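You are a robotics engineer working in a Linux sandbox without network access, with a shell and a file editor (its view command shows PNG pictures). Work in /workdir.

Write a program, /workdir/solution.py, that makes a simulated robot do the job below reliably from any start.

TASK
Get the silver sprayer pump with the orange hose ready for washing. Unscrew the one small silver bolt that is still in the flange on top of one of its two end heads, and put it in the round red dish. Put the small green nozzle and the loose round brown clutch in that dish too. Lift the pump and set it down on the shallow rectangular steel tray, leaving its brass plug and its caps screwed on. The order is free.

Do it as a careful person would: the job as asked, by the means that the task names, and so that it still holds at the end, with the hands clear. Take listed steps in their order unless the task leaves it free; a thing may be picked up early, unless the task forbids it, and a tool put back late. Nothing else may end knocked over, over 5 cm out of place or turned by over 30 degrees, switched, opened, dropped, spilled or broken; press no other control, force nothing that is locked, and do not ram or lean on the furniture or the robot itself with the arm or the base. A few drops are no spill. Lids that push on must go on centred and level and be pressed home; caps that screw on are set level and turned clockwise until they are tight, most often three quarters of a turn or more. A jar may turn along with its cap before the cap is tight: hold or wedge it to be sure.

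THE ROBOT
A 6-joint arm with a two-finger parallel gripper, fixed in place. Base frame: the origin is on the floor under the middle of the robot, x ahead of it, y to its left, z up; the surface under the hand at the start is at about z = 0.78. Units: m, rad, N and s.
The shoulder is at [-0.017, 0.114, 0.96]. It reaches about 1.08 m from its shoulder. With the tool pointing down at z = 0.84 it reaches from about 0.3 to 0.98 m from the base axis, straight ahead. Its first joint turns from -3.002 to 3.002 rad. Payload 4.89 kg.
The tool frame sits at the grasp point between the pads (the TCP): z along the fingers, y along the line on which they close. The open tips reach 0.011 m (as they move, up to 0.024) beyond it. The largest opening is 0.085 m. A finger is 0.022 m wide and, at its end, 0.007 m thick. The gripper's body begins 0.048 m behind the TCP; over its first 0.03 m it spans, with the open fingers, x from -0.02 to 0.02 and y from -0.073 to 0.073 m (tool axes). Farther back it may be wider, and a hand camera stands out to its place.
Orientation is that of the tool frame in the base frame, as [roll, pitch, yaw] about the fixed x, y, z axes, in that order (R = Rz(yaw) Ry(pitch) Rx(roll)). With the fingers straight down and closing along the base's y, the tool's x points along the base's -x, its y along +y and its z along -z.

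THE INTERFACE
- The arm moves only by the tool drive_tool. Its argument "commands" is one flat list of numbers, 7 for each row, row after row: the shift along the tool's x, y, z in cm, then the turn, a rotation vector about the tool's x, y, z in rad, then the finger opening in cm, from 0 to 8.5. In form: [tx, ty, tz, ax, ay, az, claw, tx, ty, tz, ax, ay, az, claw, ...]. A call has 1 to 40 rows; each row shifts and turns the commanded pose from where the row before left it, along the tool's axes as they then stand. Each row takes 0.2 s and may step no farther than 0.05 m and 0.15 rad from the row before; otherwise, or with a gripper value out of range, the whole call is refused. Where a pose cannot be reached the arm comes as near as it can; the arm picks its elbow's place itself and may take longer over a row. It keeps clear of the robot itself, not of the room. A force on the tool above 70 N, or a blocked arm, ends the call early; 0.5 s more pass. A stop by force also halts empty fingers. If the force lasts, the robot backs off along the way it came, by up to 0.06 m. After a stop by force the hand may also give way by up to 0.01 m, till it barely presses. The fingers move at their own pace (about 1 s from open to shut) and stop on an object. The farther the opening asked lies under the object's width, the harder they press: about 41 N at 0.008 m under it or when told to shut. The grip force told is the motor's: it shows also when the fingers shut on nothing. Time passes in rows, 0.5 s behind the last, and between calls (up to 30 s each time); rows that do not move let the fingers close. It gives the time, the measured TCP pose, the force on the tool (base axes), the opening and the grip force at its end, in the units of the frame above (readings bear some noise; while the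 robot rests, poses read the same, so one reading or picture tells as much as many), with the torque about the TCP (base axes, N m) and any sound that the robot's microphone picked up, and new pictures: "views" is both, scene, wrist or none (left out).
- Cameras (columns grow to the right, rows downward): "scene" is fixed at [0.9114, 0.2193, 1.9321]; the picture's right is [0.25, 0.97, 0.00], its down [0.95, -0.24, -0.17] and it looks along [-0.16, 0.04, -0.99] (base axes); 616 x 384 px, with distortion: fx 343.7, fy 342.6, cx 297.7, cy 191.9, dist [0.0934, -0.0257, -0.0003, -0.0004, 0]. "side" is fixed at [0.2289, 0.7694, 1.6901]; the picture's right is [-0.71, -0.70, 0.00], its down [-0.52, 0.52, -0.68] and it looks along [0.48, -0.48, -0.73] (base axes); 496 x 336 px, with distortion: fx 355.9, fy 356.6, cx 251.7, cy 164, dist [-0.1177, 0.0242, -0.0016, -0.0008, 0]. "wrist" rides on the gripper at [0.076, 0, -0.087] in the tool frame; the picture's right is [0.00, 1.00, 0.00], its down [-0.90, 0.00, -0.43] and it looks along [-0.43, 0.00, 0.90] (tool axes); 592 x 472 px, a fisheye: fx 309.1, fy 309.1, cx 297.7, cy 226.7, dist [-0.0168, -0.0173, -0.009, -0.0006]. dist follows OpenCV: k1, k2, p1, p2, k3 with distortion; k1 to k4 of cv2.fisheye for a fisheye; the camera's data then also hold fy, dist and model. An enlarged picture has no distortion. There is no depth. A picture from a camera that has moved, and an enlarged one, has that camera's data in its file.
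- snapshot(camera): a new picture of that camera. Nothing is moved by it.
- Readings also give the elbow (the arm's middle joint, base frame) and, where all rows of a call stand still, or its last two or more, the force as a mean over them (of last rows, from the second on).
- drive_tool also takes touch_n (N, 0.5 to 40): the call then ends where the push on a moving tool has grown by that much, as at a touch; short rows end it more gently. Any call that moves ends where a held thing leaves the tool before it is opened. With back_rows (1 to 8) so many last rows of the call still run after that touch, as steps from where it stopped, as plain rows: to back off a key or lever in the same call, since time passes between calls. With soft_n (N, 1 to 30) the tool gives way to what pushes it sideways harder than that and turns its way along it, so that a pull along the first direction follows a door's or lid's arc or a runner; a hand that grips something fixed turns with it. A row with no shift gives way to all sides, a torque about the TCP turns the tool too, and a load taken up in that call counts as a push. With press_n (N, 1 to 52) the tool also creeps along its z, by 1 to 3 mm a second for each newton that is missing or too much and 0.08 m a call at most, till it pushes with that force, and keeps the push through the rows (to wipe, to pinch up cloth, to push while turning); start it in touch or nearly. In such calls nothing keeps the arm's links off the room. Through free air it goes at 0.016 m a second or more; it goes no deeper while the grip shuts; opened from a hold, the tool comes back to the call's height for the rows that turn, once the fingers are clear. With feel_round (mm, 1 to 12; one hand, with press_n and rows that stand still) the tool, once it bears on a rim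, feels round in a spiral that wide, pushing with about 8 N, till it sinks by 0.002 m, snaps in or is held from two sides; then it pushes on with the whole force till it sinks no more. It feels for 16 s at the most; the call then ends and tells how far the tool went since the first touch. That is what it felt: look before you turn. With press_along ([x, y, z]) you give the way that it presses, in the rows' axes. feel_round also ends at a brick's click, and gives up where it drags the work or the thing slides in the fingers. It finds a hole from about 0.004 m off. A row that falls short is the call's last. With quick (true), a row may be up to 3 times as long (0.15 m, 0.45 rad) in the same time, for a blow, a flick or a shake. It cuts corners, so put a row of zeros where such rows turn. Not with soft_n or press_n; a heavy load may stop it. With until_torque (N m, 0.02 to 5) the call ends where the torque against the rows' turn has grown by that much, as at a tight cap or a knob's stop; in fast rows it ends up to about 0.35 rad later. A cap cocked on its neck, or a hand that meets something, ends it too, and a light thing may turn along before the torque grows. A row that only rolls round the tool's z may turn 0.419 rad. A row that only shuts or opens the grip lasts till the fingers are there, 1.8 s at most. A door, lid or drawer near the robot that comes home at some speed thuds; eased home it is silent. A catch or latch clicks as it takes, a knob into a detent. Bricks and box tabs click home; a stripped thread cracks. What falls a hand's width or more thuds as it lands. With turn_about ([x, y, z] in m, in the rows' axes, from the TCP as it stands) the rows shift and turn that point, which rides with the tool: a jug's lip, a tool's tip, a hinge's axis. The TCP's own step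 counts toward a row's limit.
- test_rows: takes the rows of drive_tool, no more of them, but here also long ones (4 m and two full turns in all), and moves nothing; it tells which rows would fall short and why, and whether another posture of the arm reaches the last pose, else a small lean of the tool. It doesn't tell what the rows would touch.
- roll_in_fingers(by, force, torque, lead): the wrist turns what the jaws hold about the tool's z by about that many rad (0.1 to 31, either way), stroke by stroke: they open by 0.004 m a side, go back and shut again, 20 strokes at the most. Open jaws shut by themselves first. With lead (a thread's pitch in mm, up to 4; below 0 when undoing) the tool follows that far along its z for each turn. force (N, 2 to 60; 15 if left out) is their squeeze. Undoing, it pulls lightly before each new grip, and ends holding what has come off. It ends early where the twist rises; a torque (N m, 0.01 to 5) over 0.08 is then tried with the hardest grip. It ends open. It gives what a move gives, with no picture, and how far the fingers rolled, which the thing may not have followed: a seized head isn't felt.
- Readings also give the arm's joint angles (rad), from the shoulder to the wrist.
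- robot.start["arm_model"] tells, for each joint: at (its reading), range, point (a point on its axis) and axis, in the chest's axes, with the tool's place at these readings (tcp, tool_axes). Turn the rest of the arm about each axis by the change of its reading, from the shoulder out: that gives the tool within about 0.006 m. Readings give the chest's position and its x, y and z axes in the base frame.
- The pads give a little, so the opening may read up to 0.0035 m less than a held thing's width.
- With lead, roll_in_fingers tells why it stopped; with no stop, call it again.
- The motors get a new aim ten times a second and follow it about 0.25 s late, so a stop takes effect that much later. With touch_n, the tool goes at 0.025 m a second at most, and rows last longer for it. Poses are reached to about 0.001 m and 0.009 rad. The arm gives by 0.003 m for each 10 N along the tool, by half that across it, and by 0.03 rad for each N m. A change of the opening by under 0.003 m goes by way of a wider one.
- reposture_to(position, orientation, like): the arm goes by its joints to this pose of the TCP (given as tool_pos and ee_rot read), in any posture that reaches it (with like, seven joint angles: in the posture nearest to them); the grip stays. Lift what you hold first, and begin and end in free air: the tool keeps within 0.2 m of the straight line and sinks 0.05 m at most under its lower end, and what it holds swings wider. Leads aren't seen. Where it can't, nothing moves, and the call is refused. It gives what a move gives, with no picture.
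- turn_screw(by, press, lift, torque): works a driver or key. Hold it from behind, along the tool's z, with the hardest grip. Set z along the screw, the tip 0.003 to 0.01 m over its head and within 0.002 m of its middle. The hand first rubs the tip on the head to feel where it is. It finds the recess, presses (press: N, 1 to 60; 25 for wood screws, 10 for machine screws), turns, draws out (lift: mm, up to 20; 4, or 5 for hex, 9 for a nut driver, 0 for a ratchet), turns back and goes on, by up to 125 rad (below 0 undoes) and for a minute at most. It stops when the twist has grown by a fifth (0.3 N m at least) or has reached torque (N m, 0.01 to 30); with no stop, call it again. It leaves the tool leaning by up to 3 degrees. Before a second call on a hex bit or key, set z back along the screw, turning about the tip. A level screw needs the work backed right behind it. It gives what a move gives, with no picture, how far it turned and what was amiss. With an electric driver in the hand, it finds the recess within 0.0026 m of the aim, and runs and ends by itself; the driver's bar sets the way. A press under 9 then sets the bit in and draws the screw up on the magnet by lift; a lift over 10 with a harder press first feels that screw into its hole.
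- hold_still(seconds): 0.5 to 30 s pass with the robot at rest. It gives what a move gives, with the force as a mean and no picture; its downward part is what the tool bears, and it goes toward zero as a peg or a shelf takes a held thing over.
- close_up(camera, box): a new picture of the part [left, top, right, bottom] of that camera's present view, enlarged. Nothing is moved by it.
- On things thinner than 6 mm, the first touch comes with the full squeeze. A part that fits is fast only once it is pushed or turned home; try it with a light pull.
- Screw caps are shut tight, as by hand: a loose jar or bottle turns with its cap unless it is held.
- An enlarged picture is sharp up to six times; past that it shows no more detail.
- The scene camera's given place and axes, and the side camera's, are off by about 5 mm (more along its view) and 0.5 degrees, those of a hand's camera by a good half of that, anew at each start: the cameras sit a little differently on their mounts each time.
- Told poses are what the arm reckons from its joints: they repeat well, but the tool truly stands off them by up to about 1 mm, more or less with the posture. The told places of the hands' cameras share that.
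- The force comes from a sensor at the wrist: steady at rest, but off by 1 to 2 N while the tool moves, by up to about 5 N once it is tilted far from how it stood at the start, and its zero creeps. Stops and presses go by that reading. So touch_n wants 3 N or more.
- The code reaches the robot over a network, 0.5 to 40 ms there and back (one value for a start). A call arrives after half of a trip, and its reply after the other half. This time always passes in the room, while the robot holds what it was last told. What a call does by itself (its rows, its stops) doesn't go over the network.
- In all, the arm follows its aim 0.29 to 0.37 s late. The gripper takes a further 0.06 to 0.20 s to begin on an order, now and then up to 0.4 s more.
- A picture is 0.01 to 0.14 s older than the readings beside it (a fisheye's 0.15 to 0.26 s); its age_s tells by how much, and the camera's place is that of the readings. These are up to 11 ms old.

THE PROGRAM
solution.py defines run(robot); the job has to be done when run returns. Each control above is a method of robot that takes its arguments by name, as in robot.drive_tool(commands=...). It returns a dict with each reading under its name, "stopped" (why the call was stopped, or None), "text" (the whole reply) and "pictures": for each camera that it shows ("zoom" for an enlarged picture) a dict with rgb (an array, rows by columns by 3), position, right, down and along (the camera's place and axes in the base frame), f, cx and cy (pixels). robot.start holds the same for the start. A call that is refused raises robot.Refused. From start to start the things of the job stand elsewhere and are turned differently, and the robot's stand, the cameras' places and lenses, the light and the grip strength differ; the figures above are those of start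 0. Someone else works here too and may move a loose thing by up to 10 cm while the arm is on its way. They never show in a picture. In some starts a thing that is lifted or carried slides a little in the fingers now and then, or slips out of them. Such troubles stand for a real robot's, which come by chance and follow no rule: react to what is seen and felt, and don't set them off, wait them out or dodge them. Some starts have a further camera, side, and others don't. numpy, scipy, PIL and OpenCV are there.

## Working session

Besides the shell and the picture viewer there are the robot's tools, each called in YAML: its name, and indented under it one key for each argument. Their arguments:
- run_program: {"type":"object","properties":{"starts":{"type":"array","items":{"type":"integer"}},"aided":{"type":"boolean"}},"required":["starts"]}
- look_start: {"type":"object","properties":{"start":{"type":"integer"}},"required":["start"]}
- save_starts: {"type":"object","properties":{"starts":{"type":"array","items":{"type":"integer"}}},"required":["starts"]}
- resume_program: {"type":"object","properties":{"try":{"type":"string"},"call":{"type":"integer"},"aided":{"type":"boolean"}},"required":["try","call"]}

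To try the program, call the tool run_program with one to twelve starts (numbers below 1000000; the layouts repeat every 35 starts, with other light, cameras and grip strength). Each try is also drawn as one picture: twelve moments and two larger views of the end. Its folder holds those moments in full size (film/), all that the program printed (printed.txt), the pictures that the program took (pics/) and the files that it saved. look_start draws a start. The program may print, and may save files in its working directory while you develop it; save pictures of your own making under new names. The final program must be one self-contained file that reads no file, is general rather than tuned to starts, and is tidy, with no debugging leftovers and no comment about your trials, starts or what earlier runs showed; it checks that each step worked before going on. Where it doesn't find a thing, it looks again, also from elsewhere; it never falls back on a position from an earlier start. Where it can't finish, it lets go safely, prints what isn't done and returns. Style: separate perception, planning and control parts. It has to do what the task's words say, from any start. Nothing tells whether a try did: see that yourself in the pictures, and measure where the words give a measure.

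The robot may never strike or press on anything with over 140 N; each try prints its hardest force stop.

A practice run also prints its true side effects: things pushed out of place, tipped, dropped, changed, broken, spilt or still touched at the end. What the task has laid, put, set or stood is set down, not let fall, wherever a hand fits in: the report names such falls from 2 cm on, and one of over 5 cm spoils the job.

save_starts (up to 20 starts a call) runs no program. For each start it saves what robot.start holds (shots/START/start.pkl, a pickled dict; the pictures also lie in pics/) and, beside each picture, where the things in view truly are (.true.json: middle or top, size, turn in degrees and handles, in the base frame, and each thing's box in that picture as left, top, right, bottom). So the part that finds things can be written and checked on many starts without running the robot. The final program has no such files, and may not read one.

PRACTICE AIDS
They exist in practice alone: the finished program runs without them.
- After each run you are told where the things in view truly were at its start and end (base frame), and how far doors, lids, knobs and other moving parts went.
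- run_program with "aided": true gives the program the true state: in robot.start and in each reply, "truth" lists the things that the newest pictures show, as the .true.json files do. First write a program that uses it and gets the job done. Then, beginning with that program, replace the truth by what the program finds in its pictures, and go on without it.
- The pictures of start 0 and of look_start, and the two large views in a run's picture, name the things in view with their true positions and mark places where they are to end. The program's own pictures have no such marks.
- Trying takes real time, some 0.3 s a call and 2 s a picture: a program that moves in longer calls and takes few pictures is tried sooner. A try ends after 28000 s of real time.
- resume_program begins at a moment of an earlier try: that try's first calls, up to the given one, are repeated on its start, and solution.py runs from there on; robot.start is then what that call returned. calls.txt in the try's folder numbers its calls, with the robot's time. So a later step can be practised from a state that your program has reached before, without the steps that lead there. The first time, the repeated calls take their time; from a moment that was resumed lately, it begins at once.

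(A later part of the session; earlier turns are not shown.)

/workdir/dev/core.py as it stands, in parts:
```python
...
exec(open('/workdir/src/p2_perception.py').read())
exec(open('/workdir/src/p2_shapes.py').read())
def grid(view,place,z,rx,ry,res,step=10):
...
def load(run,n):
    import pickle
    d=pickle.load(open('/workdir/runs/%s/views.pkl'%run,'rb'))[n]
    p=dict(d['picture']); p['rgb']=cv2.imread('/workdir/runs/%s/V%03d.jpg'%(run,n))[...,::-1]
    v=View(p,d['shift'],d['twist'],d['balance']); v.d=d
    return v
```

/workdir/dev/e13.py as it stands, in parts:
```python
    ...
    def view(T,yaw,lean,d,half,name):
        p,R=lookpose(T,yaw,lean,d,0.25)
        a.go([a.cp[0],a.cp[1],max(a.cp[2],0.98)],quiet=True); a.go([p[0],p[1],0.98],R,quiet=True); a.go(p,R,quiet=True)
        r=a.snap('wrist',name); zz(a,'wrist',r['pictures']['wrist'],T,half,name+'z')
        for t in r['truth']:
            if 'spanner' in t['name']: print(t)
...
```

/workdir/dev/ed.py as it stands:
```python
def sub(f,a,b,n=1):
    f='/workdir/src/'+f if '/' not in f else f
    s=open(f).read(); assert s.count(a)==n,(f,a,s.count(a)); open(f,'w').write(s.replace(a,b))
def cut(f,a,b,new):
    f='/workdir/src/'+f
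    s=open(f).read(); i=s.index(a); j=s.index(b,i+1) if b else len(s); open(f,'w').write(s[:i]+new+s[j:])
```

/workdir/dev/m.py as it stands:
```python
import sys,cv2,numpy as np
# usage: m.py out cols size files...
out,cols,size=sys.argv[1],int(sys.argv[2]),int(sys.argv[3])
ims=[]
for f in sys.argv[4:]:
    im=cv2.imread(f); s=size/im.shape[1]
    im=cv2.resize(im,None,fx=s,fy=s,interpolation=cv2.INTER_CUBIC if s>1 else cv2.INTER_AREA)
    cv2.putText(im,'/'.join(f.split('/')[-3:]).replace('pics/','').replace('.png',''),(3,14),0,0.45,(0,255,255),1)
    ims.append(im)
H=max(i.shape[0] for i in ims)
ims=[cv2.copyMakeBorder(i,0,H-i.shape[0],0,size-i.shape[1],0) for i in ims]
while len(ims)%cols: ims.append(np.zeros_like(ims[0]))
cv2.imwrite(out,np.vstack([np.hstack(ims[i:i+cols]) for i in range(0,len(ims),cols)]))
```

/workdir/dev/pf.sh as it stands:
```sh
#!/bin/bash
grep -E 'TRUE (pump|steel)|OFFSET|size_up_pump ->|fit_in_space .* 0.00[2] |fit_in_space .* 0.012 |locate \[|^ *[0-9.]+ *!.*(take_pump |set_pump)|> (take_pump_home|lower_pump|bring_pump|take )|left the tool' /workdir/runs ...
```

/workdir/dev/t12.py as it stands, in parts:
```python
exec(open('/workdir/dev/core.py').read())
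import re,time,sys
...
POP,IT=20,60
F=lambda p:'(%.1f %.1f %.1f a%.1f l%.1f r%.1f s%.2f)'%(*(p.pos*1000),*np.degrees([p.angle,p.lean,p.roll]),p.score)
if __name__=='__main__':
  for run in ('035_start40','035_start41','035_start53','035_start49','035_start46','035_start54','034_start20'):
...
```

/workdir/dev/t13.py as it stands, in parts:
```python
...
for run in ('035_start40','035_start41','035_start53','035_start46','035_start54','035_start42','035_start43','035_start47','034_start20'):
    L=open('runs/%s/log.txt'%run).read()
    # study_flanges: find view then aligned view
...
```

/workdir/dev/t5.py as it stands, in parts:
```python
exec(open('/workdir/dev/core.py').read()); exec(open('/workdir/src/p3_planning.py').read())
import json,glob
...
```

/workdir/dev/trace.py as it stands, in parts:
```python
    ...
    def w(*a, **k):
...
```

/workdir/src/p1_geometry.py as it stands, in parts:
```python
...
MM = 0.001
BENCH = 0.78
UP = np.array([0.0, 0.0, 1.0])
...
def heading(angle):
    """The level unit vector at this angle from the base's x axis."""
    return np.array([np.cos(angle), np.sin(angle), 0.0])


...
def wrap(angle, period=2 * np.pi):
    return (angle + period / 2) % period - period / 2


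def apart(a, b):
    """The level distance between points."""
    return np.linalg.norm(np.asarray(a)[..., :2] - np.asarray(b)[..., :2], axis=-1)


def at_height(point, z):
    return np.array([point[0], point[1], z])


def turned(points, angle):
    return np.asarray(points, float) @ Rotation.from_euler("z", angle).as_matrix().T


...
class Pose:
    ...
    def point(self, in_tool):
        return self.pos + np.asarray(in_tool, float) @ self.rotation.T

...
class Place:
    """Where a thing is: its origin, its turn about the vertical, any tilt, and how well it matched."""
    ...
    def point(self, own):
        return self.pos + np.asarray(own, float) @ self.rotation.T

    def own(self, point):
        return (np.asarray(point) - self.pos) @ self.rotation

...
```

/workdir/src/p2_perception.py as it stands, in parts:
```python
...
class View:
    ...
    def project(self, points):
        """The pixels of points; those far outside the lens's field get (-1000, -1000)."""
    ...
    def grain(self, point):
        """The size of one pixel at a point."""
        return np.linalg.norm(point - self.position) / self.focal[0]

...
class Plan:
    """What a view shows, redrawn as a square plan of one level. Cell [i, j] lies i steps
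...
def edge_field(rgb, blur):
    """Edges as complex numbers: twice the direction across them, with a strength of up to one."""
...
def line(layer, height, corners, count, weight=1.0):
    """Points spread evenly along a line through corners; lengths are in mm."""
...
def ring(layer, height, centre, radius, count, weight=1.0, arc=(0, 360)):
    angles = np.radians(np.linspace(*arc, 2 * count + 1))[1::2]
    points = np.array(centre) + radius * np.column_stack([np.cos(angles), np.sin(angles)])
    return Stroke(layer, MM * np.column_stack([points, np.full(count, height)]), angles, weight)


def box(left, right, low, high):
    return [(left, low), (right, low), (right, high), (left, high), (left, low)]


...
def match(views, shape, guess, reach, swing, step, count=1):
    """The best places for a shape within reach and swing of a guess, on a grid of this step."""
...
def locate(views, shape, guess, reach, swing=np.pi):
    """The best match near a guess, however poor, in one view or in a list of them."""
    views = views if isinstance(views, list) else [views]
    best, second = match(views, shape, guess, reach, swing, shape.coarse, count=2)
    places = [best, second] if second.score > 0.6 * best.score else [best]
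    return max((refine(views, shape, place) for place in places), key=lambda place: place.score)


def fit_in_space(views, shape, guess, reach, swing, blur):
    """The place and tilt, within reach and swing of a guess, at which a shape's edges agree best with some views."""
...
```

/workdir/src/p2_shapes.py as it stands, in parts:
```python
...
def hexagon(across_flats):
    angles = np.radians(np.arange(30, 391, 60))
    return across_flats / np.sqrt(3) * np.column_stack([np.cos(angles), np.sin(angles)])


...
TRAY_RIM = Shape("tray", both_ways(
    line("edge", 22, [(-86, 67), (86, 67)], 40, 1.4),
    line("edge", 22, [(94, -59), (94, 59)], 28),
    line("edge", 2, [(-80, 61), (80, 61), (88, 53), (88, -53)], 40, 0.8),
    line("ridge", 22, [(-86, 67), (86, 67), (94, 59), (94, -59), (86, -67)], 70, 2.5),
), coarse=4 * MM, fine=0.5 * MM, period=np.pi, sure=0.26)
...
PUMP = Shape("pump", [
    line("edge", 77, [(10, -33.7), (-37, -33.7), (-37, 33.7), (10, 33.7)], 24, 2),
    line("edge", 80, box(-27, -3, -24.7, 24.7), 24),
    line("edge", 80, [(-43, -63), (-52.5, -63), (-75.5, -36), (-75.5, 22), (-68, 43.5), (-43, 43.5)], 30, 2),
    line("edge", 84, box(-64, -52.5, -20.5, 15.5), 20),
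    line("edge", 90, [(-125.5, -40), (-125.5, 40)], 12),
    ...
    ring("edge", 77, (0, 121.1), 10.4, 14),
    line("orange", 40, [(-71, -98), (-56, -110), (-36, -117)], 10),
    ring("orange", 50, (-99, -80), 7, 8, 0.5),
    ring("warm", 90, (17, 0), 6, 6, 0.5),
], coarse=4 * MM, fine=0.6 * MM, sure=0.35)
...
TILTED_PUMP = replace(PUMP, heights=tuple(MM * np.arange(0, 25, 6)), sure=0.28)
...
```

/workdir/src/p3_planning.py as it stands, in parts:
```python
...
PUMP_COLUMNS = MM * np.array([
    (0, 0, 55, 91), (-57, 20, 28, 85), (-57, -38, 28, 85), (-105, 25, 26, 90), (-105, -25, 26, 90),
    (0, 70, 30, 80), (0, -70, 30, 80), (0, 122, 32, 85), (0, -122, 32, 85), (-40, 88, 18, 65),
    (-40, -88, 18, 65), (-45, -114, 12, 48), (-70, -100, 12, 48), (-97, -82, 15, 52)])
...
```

View /workdir/v/a.png

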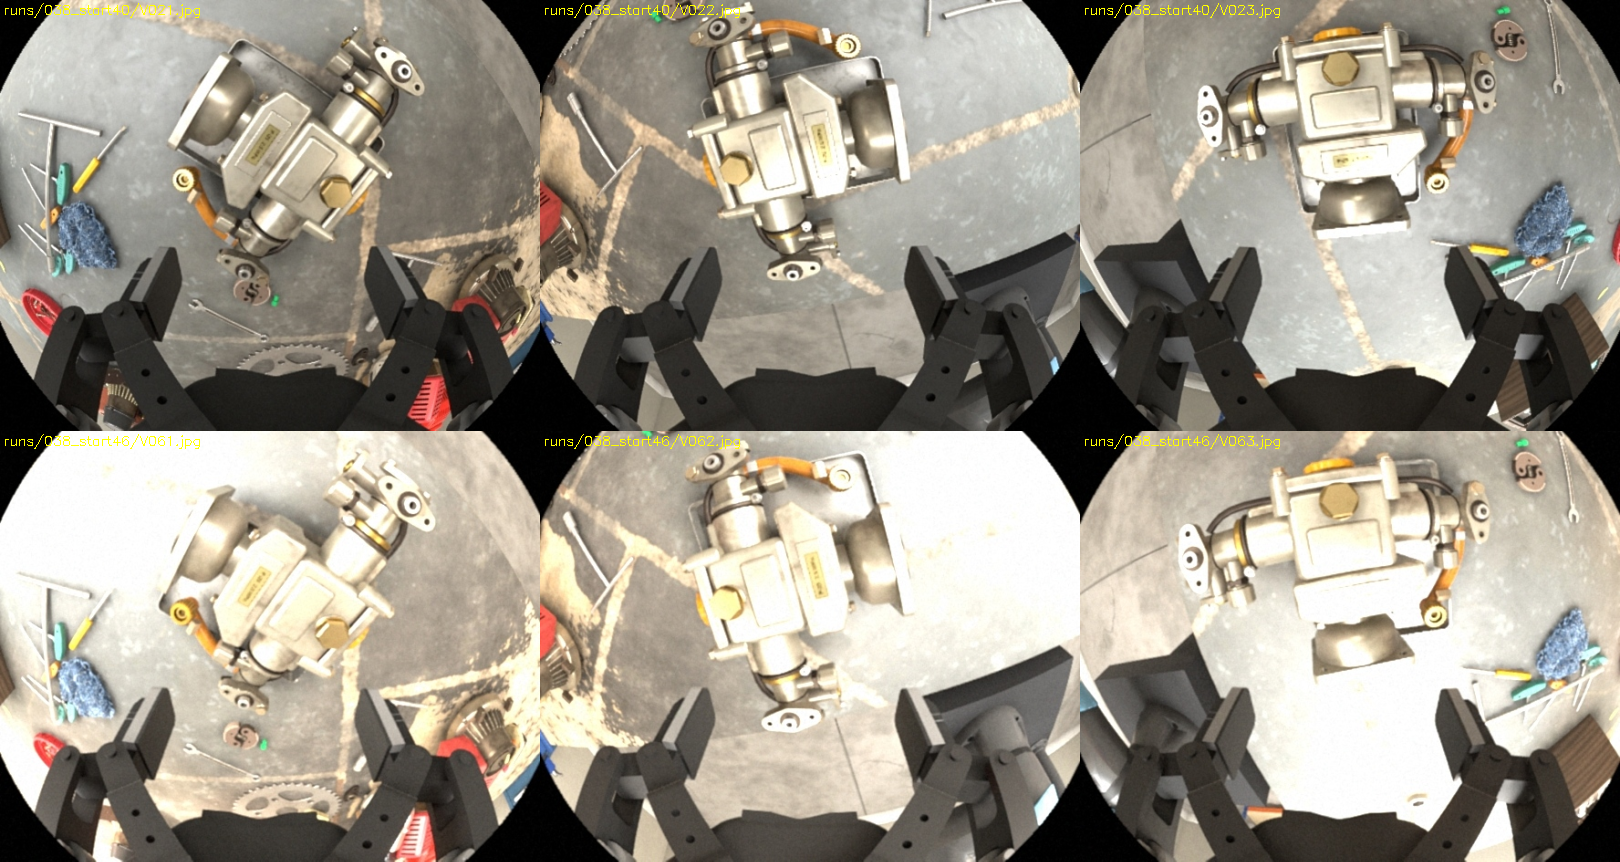

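```bash
cd /workdir && cat > dev/t15.py <<'EOF'
exec(open('/workdir/dev/core.py').read()); exec(open('/workdir/src/p3_planning.py').read())
import re,time,sys
F=lambda p:'(%.1f %.1f %.1f a%.1f l%.1f r%.1f s%.2f)'%(*(p.pos*1000),*np.degrees([p.angle,p.lean,p.roll]),p.score)
def P(s):
    m=re.match(r'(\S+) (\S+) (\S+) a(\S+)(?: l(\S+) r(\S+))?',s).groups(0)
    return Place(MM*np.array(m[:3],float),*np.radians(np.array(m[3:],float)))
def cases(run):
    out=[];hand=[]
    for l in open('runs/%s/log.txt'%run):
        if 'TRUE pump' in l: pump=P(l.split('P(')[1])
        elif 'TRUE steel' in l:
            m=re.search(r'\[(.*)\] yaw (\S+)',l); tray=Place(at_height(np.array(eval(m.group(1))),BENCH),np.radians(float(m.group(2))))
        elif 'size_up_pump ->' in l:
            ns=[int(x) for x in re.findall(r'V(\d+)',l)]
            out.append((run,ns,pump,tray,P(l.split('P(')[1])))
        elif 'fit_in_space' in l and ' 0.012 ' in l:
            hand.append((run,[int(re.search(r'V(\d+)',l).group(1))],pump,tray,P(l.split('P(')[1])))
    return out,hand
C=cases('038_start40')[0]+cases('038_start46')[0]; H=cases('038_start40')[1]+cases('038_start46')[1]
def hide(view,pump,grow):
    mask=np.zeros(view.rgb.shape[:2],np.uint8)
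    for x,y,r,h in PUMP_COLUMNS:
        pts=[(x,y,z)+grow*r*heading(a) for a in np.arange(0,6.28,0.5) for z in (0.025,h)]
        cv2.fillConvexPoly(mask,cv2.convexHull(view.project(pump.point(pts)).astype(np.int32)),1)
    view.hidden=mask
_pi=Plan.__init__
def pi(self,view,*a):
    _pi(self,view,*a)
    if hasattr(view,'hidden'): self.seen&=cv2.remap(view.hidden,view.project(self.points).astype(np.float32),None,cv2.INTER_NEAREST)==0
Plan.__init__=pi
if __name__=='__main__':
  print(len(C),len(H))
  for run,ns,pump,tray,seen in [c for c in C if apart(c[2].pos,c[3].pos)<0.2][::2]:
    vs=[load(run,n) for n in ns]; o=''
    g=Place(tray.pos+(0.007,-0.009,0),tray.angle+0.05)
    for grow in (0,1.0):
        if grow: [hide(v,seen,grow) for v in vs]
        for coarse in (2*MM,):
            sh=replace(TRAY_RIM,coarse=coarse); t=time.time()
            p=locate(vs,sh,g,0.04,0.3); far=locate(vs,sh,Place(tray.pos+(0.05,0.0,0),tray.angle),0.035,0.3)
            o+=' | %5.1f %5.1f %5.1f s%.2f false %.2f %.0fs'%(*((p.pos-tray.pos)[:2]*1000),np.degrees(wrap(p.angle-tray.angle,np.pi)),p.score,far.score,time.time()-t)
    print(run[-2:],ns[0],np.round(tray.own(pump.pos)[:2]*1000),o,flush=True)
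EOF
python3 dev/t15.py
```

```text
74 35
40 21 [-36.  -1.]  |   1.0  -5.8  -0.1 s0.18 false 0.11 1s |   0.5 -12.3   0.1 s0.09 false 0.03 2s
40 67 [-39.   1.]  |   0.5  -5.0   0.2 s0.21 false 0.10 1s |   0.5 -10.5  -0.1 s0.09 false 0.04 2s
40 94 [-9.  0.]  |   1.0  -0.2   0.5 s0.21 false 0.13 1s |   1.0  -0.7   0.0 s0.11 false 0.05 2s
40 108 [-36.  -1.]  |   1.0  -6.3   0.0 s0.19 false 0.12 1s |   0.5   0.5   0.5 s0.09 false 0.03 2s
40 137 [-38.  -2.]  |  -0.2 -37.5   0.3 s0.17 false 0.11 1s |  -0.2 -41.2   0.4 s0.09 false 0.03 2s
40 173 [-34. -54.]  |   2.6   1.0  -1.5 s0.17 false 0.12 1s |   1.4   0.3  -0.3 s0.10 false 0.07 2s
40 185 [-39.  -8.]  |   0.2  -4.2  -0.7 s0.19 false 0.12 1s |   0.2  -4.6  -0.4 s0.07 false 0.03 2s
40 199 [-46.  13.]  |   1.2   2.8  -0.1 s0.18 false 0.13 1s |  -1.0 -42.2   0.5 s0.08 false 0.04 2s
40 212 [-29.   0.]  |  -0.2  -4.2   0.4 s0.18 false 0.11 1s |  -0.7 -44.7   1.1 s0.07 false 0.04 1s
40 264 [-30.  18.]  |  -0.6  -5.0   1.3 s0.16 false 0.11 1s |   0.2   1.1   0.1 s0.07 false 0.03 1s
40 277 [-22.   1.]  |   1.0  -1.8   0.0 s0.17 false 0.12 1s |   1.0   1.0   0.0 s0.08 false 0.02 1s
40 290 [-32.  25.]  |   1.0  -8.2   0.3 s0.15 false 0.09 1s |   1.0  -0.2   0.0 s0.07 false 0.03 1s
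40 312 [-39.   2.]  |  -0.2 -22.5  -0.2 s0.18 false 0.11 1s |  -0.2 -33.5  -0.2 s0.09 false 0.04 1s
40 339 [-27.   3.]  |   1.2  -6.5  -0.3 s0.17 false 0.12 1s |  -0.7 -16.7   1.0 s0.09 false 0.03 1s
40 353 [-11.  -5.]  |  17.3  -1.0  -0.5 s0.14 false 0.14 1s |   0.6  -0.2  -0.5 s0.12 false 0.05 1s
40 399 [-14.  -0.]  |   1.5  -0.2  -0.5 s0.18 false 0.11 1s |   1.5   0.2  -0.5 s0.11 false 0.04 1s
46 27 [-38.  -1.]  |  -0.7   1.0   0.1 s0.17 false 0.13 1s |  -0.7  -1.3   0.0 s0.07 false 0.02 1s
46 49 [-35.  -3.]  |  -0.5   0.7  -0.1 s0.19 false 0.14 1s |  -0.2  -1.3   0.0 s0.07 false 0.02 1s
46 61 [-37. -46.]  |   1.0  -1.0   1.0 s0.15 false 0.12 1s |   1.9   0.6   0.6 s0.06 false 0.05 1s
46 81 [-39.  -3.]  |   0.2   2.3  -0.1 s0.17 false 0.12 1s |  -0.3  -1.0   0.0 s0.07 false 0.03 1s
46 95 [-39.  -2.]  |   0.2   1.7   0.1 s0.18 false 0.14 1s |  -0.3  -1.6   0.6 s0.07 false 0.02 2s
46 107 [-32.  28.]  |   0.3  -2.7  -0.7 s0.17 false 0.09 1s |  -1.0  -0.2   0.5 s0.07 false 0.03 1s
46 119 [-35.  -1.]  |   0.2   0.7  -0.4 s0.18 false 0.14 1s |  -0.2  -2.5  -0.2 s0.06 false 0.02 1s
46 135 [-39.   1.]  |   0.2   3.0   0.0 s0.16 false 0.12 1s |  -1.8 -42.7   0.7 s0.06 false 0.03 2s
```

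```bash
cd /workdir && python3 - <<'EOF'
import re,numpy as np
L=open('runs/038_start40/log.txt').read().split('\n')
true=None
for i,l in enumerate(L):
    if 'TRUE pump' in l: true=l.split('P(')[1].split(' s0')[0]
    if 'take_pump ->' in l:
        g=L[i-1]; z=re.search(r'-> \[\s*(\S+)\s+(\S+)\s+(\S+?)\s*\]',g).groups()
        from scipy.spatial.transform import Rotation as R
        m=re.match(r'(\S+) (\S+) (\S+) a(\S+)(?: l(\S+) r(\S+))?',true).groups(0); m=np.array(m,float)
        own=(np.array(z,float)-m[:3])@R.from_euler('ZYX',[m[3],-m[4],m[5]],degrees=True).as_matrix()
        t0=float(l.split()[0]); d=0; p=np.array(z,float); end='?'
        for k in L[i+1:]:
            q=re.search(r'\. #.*-> \[\s*(\S+)\s+(\S+)\s+(\S+?)\s*\] F\[(.*?)\]',k)
            if q:
                n=np.array(q.groups()[:3],float); d+=np.linalg.norm(n-p); p=n
                if 'Mz' in k and float(re.search(r' w(\S+)',k).group(1))<70: end='SLIP'; break
            if '> release' in k: end='ok'; break
        print('%6.0f'%t0,np.round(own,1),'tilt',m[4:],end,'%.0f mm %.0f s'%(d,float(k.split()[0])-t0))
EOF
```

```text
    80 [-26.2  -0.2  76. ] tilt [0. 0.] ok 544 mm 36 s
   170 [-25.7  -1.2  76.2] tilt [-1.4 -0. ] ok 533 mm 32 s
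   258 [-26.7   0.1  76.1] tilt [0. 0.] ok 539 mm 35 s
   347 [-25.9  -0.8  75.6] tilt [0. 0.] SLIP 270 mm 13 s
   418 [-26.   -0.9  76. ] tilt [-2.1 10.9] SLIP 36 mm 2 s
   477 [-25.6  -0.2  76.2] tilt [-2.1  9.9] SLIP 58 mm 7 s
   542 [-26.   -1.4  76.8] tilt [-2.1  9.9] ok 319 mm 26 s
   619 [-25.9  -0.6  76.5] tilt [0. 0.] ok 527 mm 31 s
   708 [-26.4  -0.   76.4] tilt [0. 0.] SLIP 48 mm 5 s
   763 [-26.7  -0.7  76.2] tilt [0. 0.] SLIP 434 mm 16 s
   839 [-26.2  -0.7  75.8] tilt [-4.9 -3.5] ok 72 mm 11 s
   901 [-25.6  -0.5  76.4] tilt [-5.6  0. ] ok 66 mm 11 s
   963 [-26.4  -0.9  76. ] tilt [-6.3  0. ] ok 103 mm 12 s
  1028 [-26.4  -0.7  75.5] tilt [-1.4  0. ] SLIP 393 mm 16 s
  1104 [-27.3   0.1  75.7] tilt [-6.3  6.5] SLIP 36 mm 2 s
  1161 [-26.7  -0.6  75.6] tilt [-6.3  6.4] SLIP 376 mm 16 s
  1239 [-25.2  -0.8  76.4] tilt [-3.6 -2. ] ok 87 mm 12 s
  1304 [-25.4  -1.2  75.9] tilt [0. 0.] ok 526 mm 31 s
  1392 [-27.   -0.   76.7] tilt [0. 0.] ok 530 mm 35 s
  1482 [-25.9  -0.5  75.7] tilt [0. 0.] ok 521 mm 33 s
  1570 [-26.7   0.1  79.9] tilt [0. 0.] SLIP 86 mm 7 s
  1629 [-26.4  -0.9  76.2] tilt [0. 0.] ok 476 mm 31 s
  1712 [-26.5  -1.1  76.1] tilt [-2.1  8.9] ok 102 mm 12 s
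  1804 [-26.   -1.1  77.1] tilt [-0.7  0.5] ok 84 mm 12 s
  1869 [-26.2  -1.1  75.9] tilt [ 4.2 -0.5] SLIP 61 mm 10 s
  1934 [-25.6  -0.1  75.1] tilt [ 0.7 -6.4] SLIP 171 mm 5 s
  1999 [-25.4  -0.8  75.8] tilt [ 2.1 -1. ] SLIP 214 mm 15 s
  2071 [-25.5  -0.8  76.8] tilt [-7.7 -0. ] ok 517 mm 30 s
  2159 [-26.1   0.3  79. ] tilt [0. 0.] SLIP 35 mm 4 s
  2222 [-26.8   0.1  76. ] tilt [0. 0.] ok 541 mm 36 s
  2310 [-25.5  -1.   75.8] tilt [-1.4  0. ] ok 522 mm 31 s
  2397 [-26.3  -0.7  76.2] tilt [0. 0.] ok 17 mm 3 s
  2457 [-26.4  -0.1  76.4] tilt [0. 0.] SLIP 25 mm 4 s
  2514 [-27.4   0.4  76.2] tilt [0. 0.] ok 438 mm 29 s
  2597 [-26.1  -0.6  75.9] tilt [-7.7 -2.5] ok 78 mm 11 s
  2663 [-26.3  -1.   76.4] tilt [-8.4  0. ] ok 18 mm 3 s
  2723 [-26.6  -0.7  76.2] tilt [-8.4  0. ] ok 81 mm 12 s
  2788 [-26.2  -0.6  76.2] tilt [-1.4 -0. ] SLIP 85 mm 8 s
  2852 [-25.8  -0.5  75.6] tilt [-2.8 -7.4] ok 80 mm 12 s
  2916 [-25.5  -1.1  76.7] tilt [-8.4  0.5] SLIP 295 mm 12 s
  2990 [-26.7  -0.2  76. ] tilt [-2.8  1.5] ok 360 mm 26 s
  3069 [-26.1  -0.3  76.1] tilt [0. 0.] ok 521 mm 30 s
  3156 [-26.9   0.1  76. ] tilt [0. 0.] SLIP 81 mm 7 s
  3216 [-26.5  -0.2  76. ] tilt [0. 0.] SLIP 459 mm 25 s
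  3297 [-25.6   0.1  77. ] tilt [ -0.6 -16. ] ok 158 mm 15 s
  3363 [-25.8  -0.3  76.7] tilt [-7.7 -0. ] ok 62 mm 11 s
  3426 [-25.6  -0.4  76.3] tilt [-8.4  0. ] ok 89 mm 12 s
  3492 [-25.4  -0.8  75.3] tilt [-5.6  0.5] SLIP 508 mm 29 s
  3579 [-26.8  -0.3  76.1] tilt [0. 0.] SLIP 120 mm 11 s
  3650 [-26.6   0.   75.8] tilt [0. 0.] SLIP 210 mm 11 s
  3720 [-25.6   0.2  75.5] tilt [-0.  -0.5] SLIP 88 mm 8 s
  3785 [-26.5  -0.5  75.7] tilt [-1.4 -2. ] ok 321 mm 26 s
  3863 [-26.3  -0.6  76.7] tilt [-7.7 -0.5] ok 70 mm 11 s
  3925 [-26.8  -0.4  76.8] tilt [-6.3  0. ] SLIP 117 mm 8 s
```

```bash
cd /workdir && python3 - <<'EOF'
import json,glob,numpy as np
seen={}
for f in glob.glob('/workdir/shots/5/pics/*.true.json')+glob.glob('/workdir/shots/0/pics/*.true.json'):
    for t in json.load(open(f))['things']:
        if 'size' in t: seen[(t['name'],round(t['centre'][0],2))]=t
for k,t in seen.items():
    c=t['centre']
    if 0.3<c[0]<1.05 and 0.1<c[1]<0.75: print(t['name'],c,t['size'],t.get('yaw'))
EOF
head -5 runs/035_start41/calls.txt | cut -c1-200; python3 dev/m.py v/a.png 2 800 runs/038_start40/film/00* runs/038_start40/film/11*
```

```text
green nozzle [0.644, 0.41, 0.784] [0.018, 0.009, 0.009] -158.0
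sprayer pump [0.77, 0.525, 0.825] [0.294, 0.178, 0.09] -82.0
steel parts tray [0.45, 0.28, 0.791] [0.19, 0.136, 0.022] -90.0
loose clutch [0.646, 0.37, 0.785] [0.051, 0.048, 0.011] -90.0
short T-spanner [0.544, 0.56, 0.786] [0.153, 0.124, 0.017] 18.0
stripped engine [0.451, 0.747, 0.844] [0.214, 0.219, 0.128] -90.0
10 mm spanner [0.729, 0.382, 0.783] [0.148, 0.023, 0.006] -92.0
grease cup [0.775, 0.431, 0.833] [0.025, 0.025, 0.015] 98.0
1 0.1 s snapshot
2 7.6 s drive_tool
3 7.6 s snapshot
4 8.4 s close_up
5 11.3 s drive_tool
```

View /workdir/v/a.png

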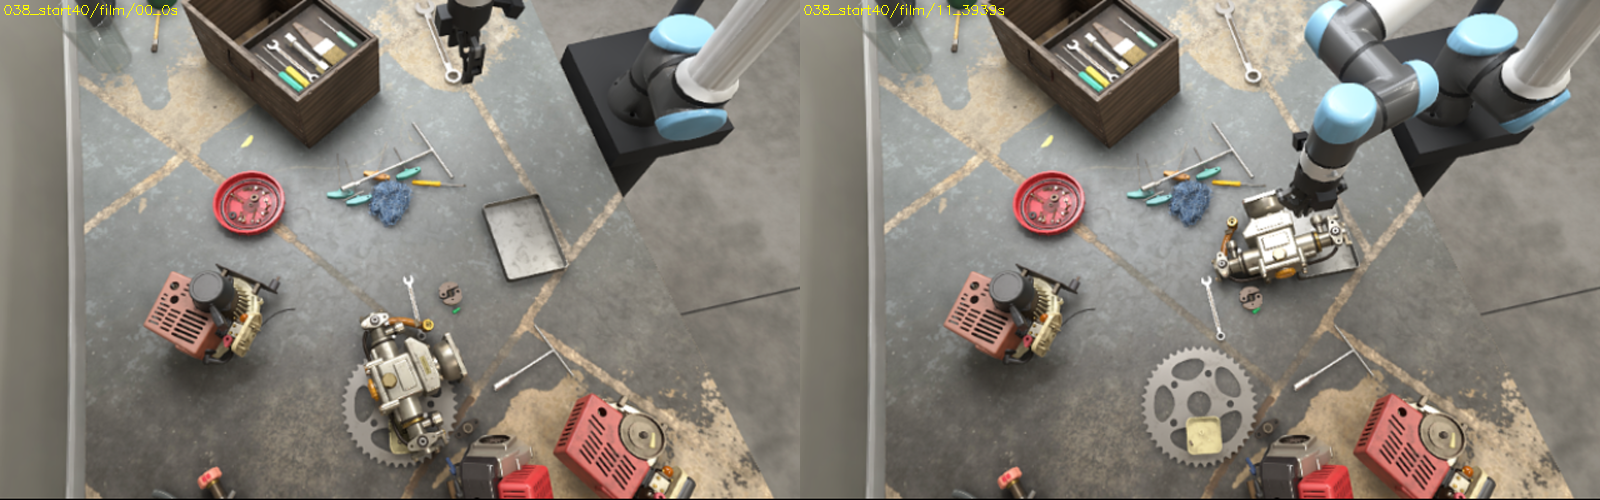

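```bash
cd /workdir && cat > dev/t16.py <<'EOF'
__name__='x'
exec(open('/workdir/dev/t15.py').read())
Cs=[c for c in C if c[0].endswith('46')]+[c for c in C if c[0].endswith('40')][::3]
data=[]
for run,ns,pump,tray,seen in Cs:
    if pump.tilt<0.03: pump=replace(pump,lean=0.,roll=0.)
    for n in ns:
        v=load(run,n); f=edge_field(v.rgb,max(0.7,0.8*MM/v.grain(pump.pos+0.08*UP)))
        data.append((v,pump,np.dstack([f.real,f.imag]).astype(np.float32)))
print(len(data))
def seg(name,z,a,b,n=10,R=4):
    st=line('edge',z,[a,b],n); al=heading(st.across[0]+np.pi/2); ac=heading(st.across[0])
    du=np.arange(-R,R+.1,0.5); dz=np.arange(-10,10.1,1.)
    G=st.points+MM*(du[:,None,None,None]*ac+dz[None,:,None,None]*UP); G=G.reshape(-1,n,3); tot=0
    for v,p,f in data:
        s=v.project(p.point(G)).astype(np.float32); e=v.project(p.point(G+MM*al))
        E=cv2.remap(f,s,None,1)@[1,1j]; tot=tot-(E*np.exp(-2j*np.angle((e-s)@[1j,1]))).real.mean(1)
    tot=(tot/len(data)).reshape(len(du),len(dz)); i,j=np.unravel_index(tot.argmax(),tot.shape)
    print('%-10s z%g %s-%s now %.2f best %.2f shift %s z %g'%(name,z,a,b,tot[len(du)//2,len(dz)//2],tot.max(),np.round(du[i]*ac[:2],1),z+dz[j]))
def poly(name,z,c):
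    for a,b in zip(c,c[1:]): seg(name,z,a,b)
poly('case',77,[(10, -33.7), (-37, -33.7), (-37, 33.7), (10, 33.7)])
poly('lid',80,box(-27, -3, -24.7, 24.7))
poly('gear',80,[(-43, -63), (-52.5, -63), (-75.5, -36), (-75.5, 22), (-68, 43.5), (-43, 43.5),(-43,-63)])
poly('label',84,box(-64, -52.5, -20.5, 15.5))
poly('plate',84,box(-68, -47, -31, 26))
seg('drum',90,(-125.5, -40), (-125.5, 40)); seg('drum',90,(-116.5, -40), (-116.5, 40))
seg('drumend',90,(-125, -45), (-117, -45));seg('drumend',90,(-125, 45), (-117, 45))
seg('front',77,(27, -32), (27, 32)); seg('front',77,(19, -32), (19, -14));seg('front',77,(34, -32), (34, 32))
h=[tuple(np.round(x,1)) for x in hexagon(22)+(17,0)]; poly('plug',90,[(float(a),float(b)) for a,b in h])
EOF
python3 dev/t16.py
```

```text
114
case       z77 (10, -33.7)-(-37, -33.7) now 0.09 best 0.30 shift [-0. -4.] z 80
case       z77 (-37, -33.7)-(-37, 33.7) now 0.42 best 0.50 shift [-3.  0.] z 79
case       z77 (-37, 33.7)-(10, 33.7) now 0.15 best 0.43 shift [0. 3.] z 74
lid        z80 (-27, -24.7)-(-3, -24.7) now 0.14 best 0.39 shift [-0.  -1.5] z 80
lid        z80 (-3, -24.7)-(-3, 24.7) now 0.14 best 0.48 shift [ 2. -0.] z 79
lid        z80 (-3, 24.7)-(-27, 24.7) now 0.28 best 0.35 shift [0. 1.] z 77
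lid        z80 (-27, 24.7)-(-27, -24.7) now 0.26 best 0.28 shift [0. 0.] z 78
gear       z80 (-43, -63)-(-52.5, -63) now 0.50 best 0.52 shift [-0.  -0.5] z 79
gear       z80 (-52.5, -63)-(-75.5, -36) now 0.35 best 0.39 shift [-0.8 -0.6] z 79
gear       z80 (-75.5, -36)-(-75.5, 22) now 0.33 best 0.36 shift [ 0.5 -0. ] z 80
gear       z80 (-75.5, 22)-(-68, 43.5) now 0.27 best 0.34 shift [ 0.5 -0.2] z 78
gear       z80 (-68, 43.5)-(-43, 43.5) now 0.47 best 0.49 shift [0.  0.5] z 78
gear       z80 (-43, 43.5)-(-43, -63) now 0.01 best 0.46 shift [3.5 0. ] z 78
label      z84 (-64, -20.5)-(-52.5, -20.5) now 0.23 best 0.27 shift [-0.  -0.5] z 83
label      z84 (-52.5, -20.5)-(-52.5, 15.5) now 0.18 best 0.31 shift [ 1. -0.] z 82
label      z84 (-52.5, 15.5)-(-64, 15.5) now 0.27 best 0.27 shift [-0. -0.] z 83
label      z84 (-64, 15.5)-(-64, -20.5) now 0.19 best 0.37 shift [1.5 0. ] z 82
plate      z84 (-68, -31)-(-47, -31) now 0.09 best 0.12 shift [0.  1.5] z 82
plate      z84 (-47, -31)-(-47, 26) now 0.16 best 0.24 shift [-1.5  0. ] z 81
plate      z84 (-47, 26)-(-68, 26) now 0.07 best 0.09 shift [-0. -1.] z 85
plate      z84 (-68, 26)-(-68, -31) now 0.08 best 0.25 shift [-4. -0.] z 88
drum       z90 (-125.5, -40)-(-125.5, 40) now 0.16 best 0.36 shift [ 1.5 -0. ] z 90
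drum       z90 (-116.5, -40)-(-116.5, 40) now 0.16 best 0.58 shift [ 1. -0.] z 88
drumend    z90 (-125, -45)-(-117, -45) now 0.09 best 0.25 shift [0. 3.] z 87
drumend    z90 (-125, 45)-(-117, 45) now 0.03 best 0.27 shift [-0. -4.] z 87
front      z77 (27, -32)-(27, 32) now 0.21 best 0.37 shift [ 4. -0.] z 80
front      z77 (19, -32)-(19, -14) now -0.09 best 0.29 shift [ 4. -0.] z 87
front      z77 (34, -32)-(34, 32) now 0.23 best 0.44 shift [-1.5  0. ] z 77
plug       z90 (28.0, 6.4)-(17.0, 12.7) now 0.21 best 0.27 shift [0.5 0.9] z 89
plug       z90 (17.0, 12.7)-(6.0, 6.4) now 0.29 best 0.45 shift [-1.   1.7] z 82
plug       z90 (6.0, 6.4)-(6.0, -6.4) now 0.29 best 0.41 shift [-2. -0.] z 85
plug       z90 (6.0, -6.4)-(17.0, -12.7) now 0.31 best 0.42 shift [-1.5 -2.6] z 84
plug       z90 (17.0, -12.7)-(28.0, -6.4) now 0.07 best 0.26 shift [ 0.7 -1.3] z 90
plug       z90 (28.0, -6.4)-(28.0, 6.4) now 0.06 best 0.39 shift [ 4. -0.] z 87
```

```bash
cd /workdir && cat > /tmp/e3.py <<'EOF'
exec(open('/workdir/dev/ed.py').read())
cut('p2_shapes.py','    line("edge", 77, [(10, -33.7)','    line("orange", 40','''    line("edge", 77, [(10, -37), (-37, -37)], 10, 0.7),
    line("edge", 77, [(10, 37), (-37, 37)], 10, 0.7),
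    line("edge", 79, box(-27, -1, -26, 26), 24, 1.5),
    line("edge", 79, [(-40, -63.5), (-53, -63.5), (-75.3, -37), (-75.3, 22), (-67.7, 44), (-40, 44), (-40, -63.5)], 44, 3),
    line("edge", 82, box(-62.6, -51.6, -21, 15.5), 20),
    line("edge", 88.5, [(-124, -40), (-124, 40)], 12),
    line("edge", 88.5, [(-115.5, -40), (-115.5, 40)], 12),
    line("edge", 77, [(32.5, -32), (32.5, 32)], 10, 0.7),
    line("edge", 88.5, hexagon(25) + (18, 0), 18, 0.7),
    ring("edge", 77, (0, -121.1), 10.4, 14),
    ring("edge", 77, (0, 121.1), 10.4, 14),
''')
sub('p2_shapes.py','ring("warm", 90, (17, 0)','ring("warm", 88.5, (18, 0)')
EOF
python3 /tmp/e3.py; cat > dev/t17.py <<'EOF'
__name__='x'
exec(open('/workdir/dev/t15.py').read())
rng=np.random.default_rng(0)
def err(p,t): return [*(t.own(p.point((0,0,.075)))-(0,0,.075))*1000,*np.degrees([wrap(p.angle-t.angle),p.lean-t.lean,p.roll-t.roll]),p.score]
np.set_printoptions(precision=2,suppress=True,linewidth=200)
if sys.argv[1]=='a':
  for tag in ('40','46'):
    E=[];E2=[];S=[]
    for run,ns,pump,tray,seen in [c for c in C if c[0].endswith(tag)][::3 if tag=='40' else 1]:
        vs=[load(run,n) for n in ns]
        g=max((locate(vs[0],PUMP,Place(at_height(pump.pos,BENCH+h),pump.angle),15*MM,0.1) for h in TILTED_PUMP.heights),key=lambda p:p.score)
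        p=fit_in_space(vs,PUMP,g,20*MM,0.3,2*MM); q=fit_in_space(vs,PUMP,p,4*MM,0.06,0.8*MM)
        E.append(err(p,pump));E2.append(err(q,pump)); S.append(g.score)
    for e in (E,E2): e=np.array(e); print(tag,len(e),'mean',e.mean(0),'sd',e.std(0),'max',np.abs(e-e.mean(0)).max(0))
    print(np.array(S))
else:
  for tag in ('40','46'):
    E=[]
    for run,ns,pump,tray,seen in [c for c in H if c[0].endswith(tag)]:
        vs=[load(run,n) for n in ns]
        top=pump.point((-.027,0,.07)); g=Place(top-turned((-.027,0,.07),pump.angle)+rng.normal(0,2*MM,3),pump.angle+0.02)
        p=fit_in_space(vs,PUMP,g,12*MM,0.2,1.2*MM); E.append(err(p,pump))
    e=np.array(E); print(tag,len(e),'mean',e.mean(0),'sd',e.std(0),'max',np.abs(e-e.mean(0)).max(0))
EOF
(python3 dev/t17.py a > /tmp/a.txt &  python3 dev/t17.py h > /tmp/h.txt; wait); cat /tmp/a.txt /tmp/h.txt
```

```text
40 19 mean [ 0.13 -0.69  0.46  0.08  0.01  0.01  0.46] sd [0.4  0.43 0.55 0.29 0.51 0.46 0.02] max [0.76 0.83 0.98 0.65 1.19 1.12 0.04]
40 19 mean [ 0.34 -0.61 -0.05  0.05 -0.54 -0.36  0.48] sd [0.38 0.46 0.72 0.33 0.41 0.43 0.02] max [0.7  0.9  2.28 0.62 0.94 1.13 0.05]
[0.49 0.55 0.38 0.52 0.52 0.41 0.51 0.52 0.54 0.51 0.51 0.5  0.48 0.41 0.52 0.34 0.48 0.55 0.51]
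46 19 mean [-0.65 -0.49  0.58  0.29  0.46  0.35  0.35] sd [0.29 0.56 0.33 0.25 0.43 0.33 0.03] max [0.77 1.34 0.86 0.54 0.88 0.8  0.06]
46 19 mean [-0.34 -0.33 -0.09  0.16 -0.22 -0.01  0.35] sd [0.23 0.45 0.36 0.25 0.33 0.44 0.03] max [0.55 0.87 0.68 0.48 0.87 0.93 0.06]
[0.47 0.44 0.39 0.44 0.49 0.41 0.41 0.28 0.47 0.37 0.39 0.47 0.42 0.4  0.32 0.45 0.41 0.22 0.42]
40 24 mean [ 2.83 -1.41 -0.26 -0.94  3.48 -1.21  0.34] sd [3.17 0.54 1.82 1.93 4.04 2.77 0.05] max [ 7.3   1.57  5.29  4.45 13.42  6.03  0.08]
46 11 mean [-0.43 -0.86  1.57  0.05  0.31 -0.09  0.41] sd [0.26 0.37 0.45 0.19 0.3  0.12 0.01] max [0.45 0.59 0.7  0.43 0.62 0.22 0.02]
```

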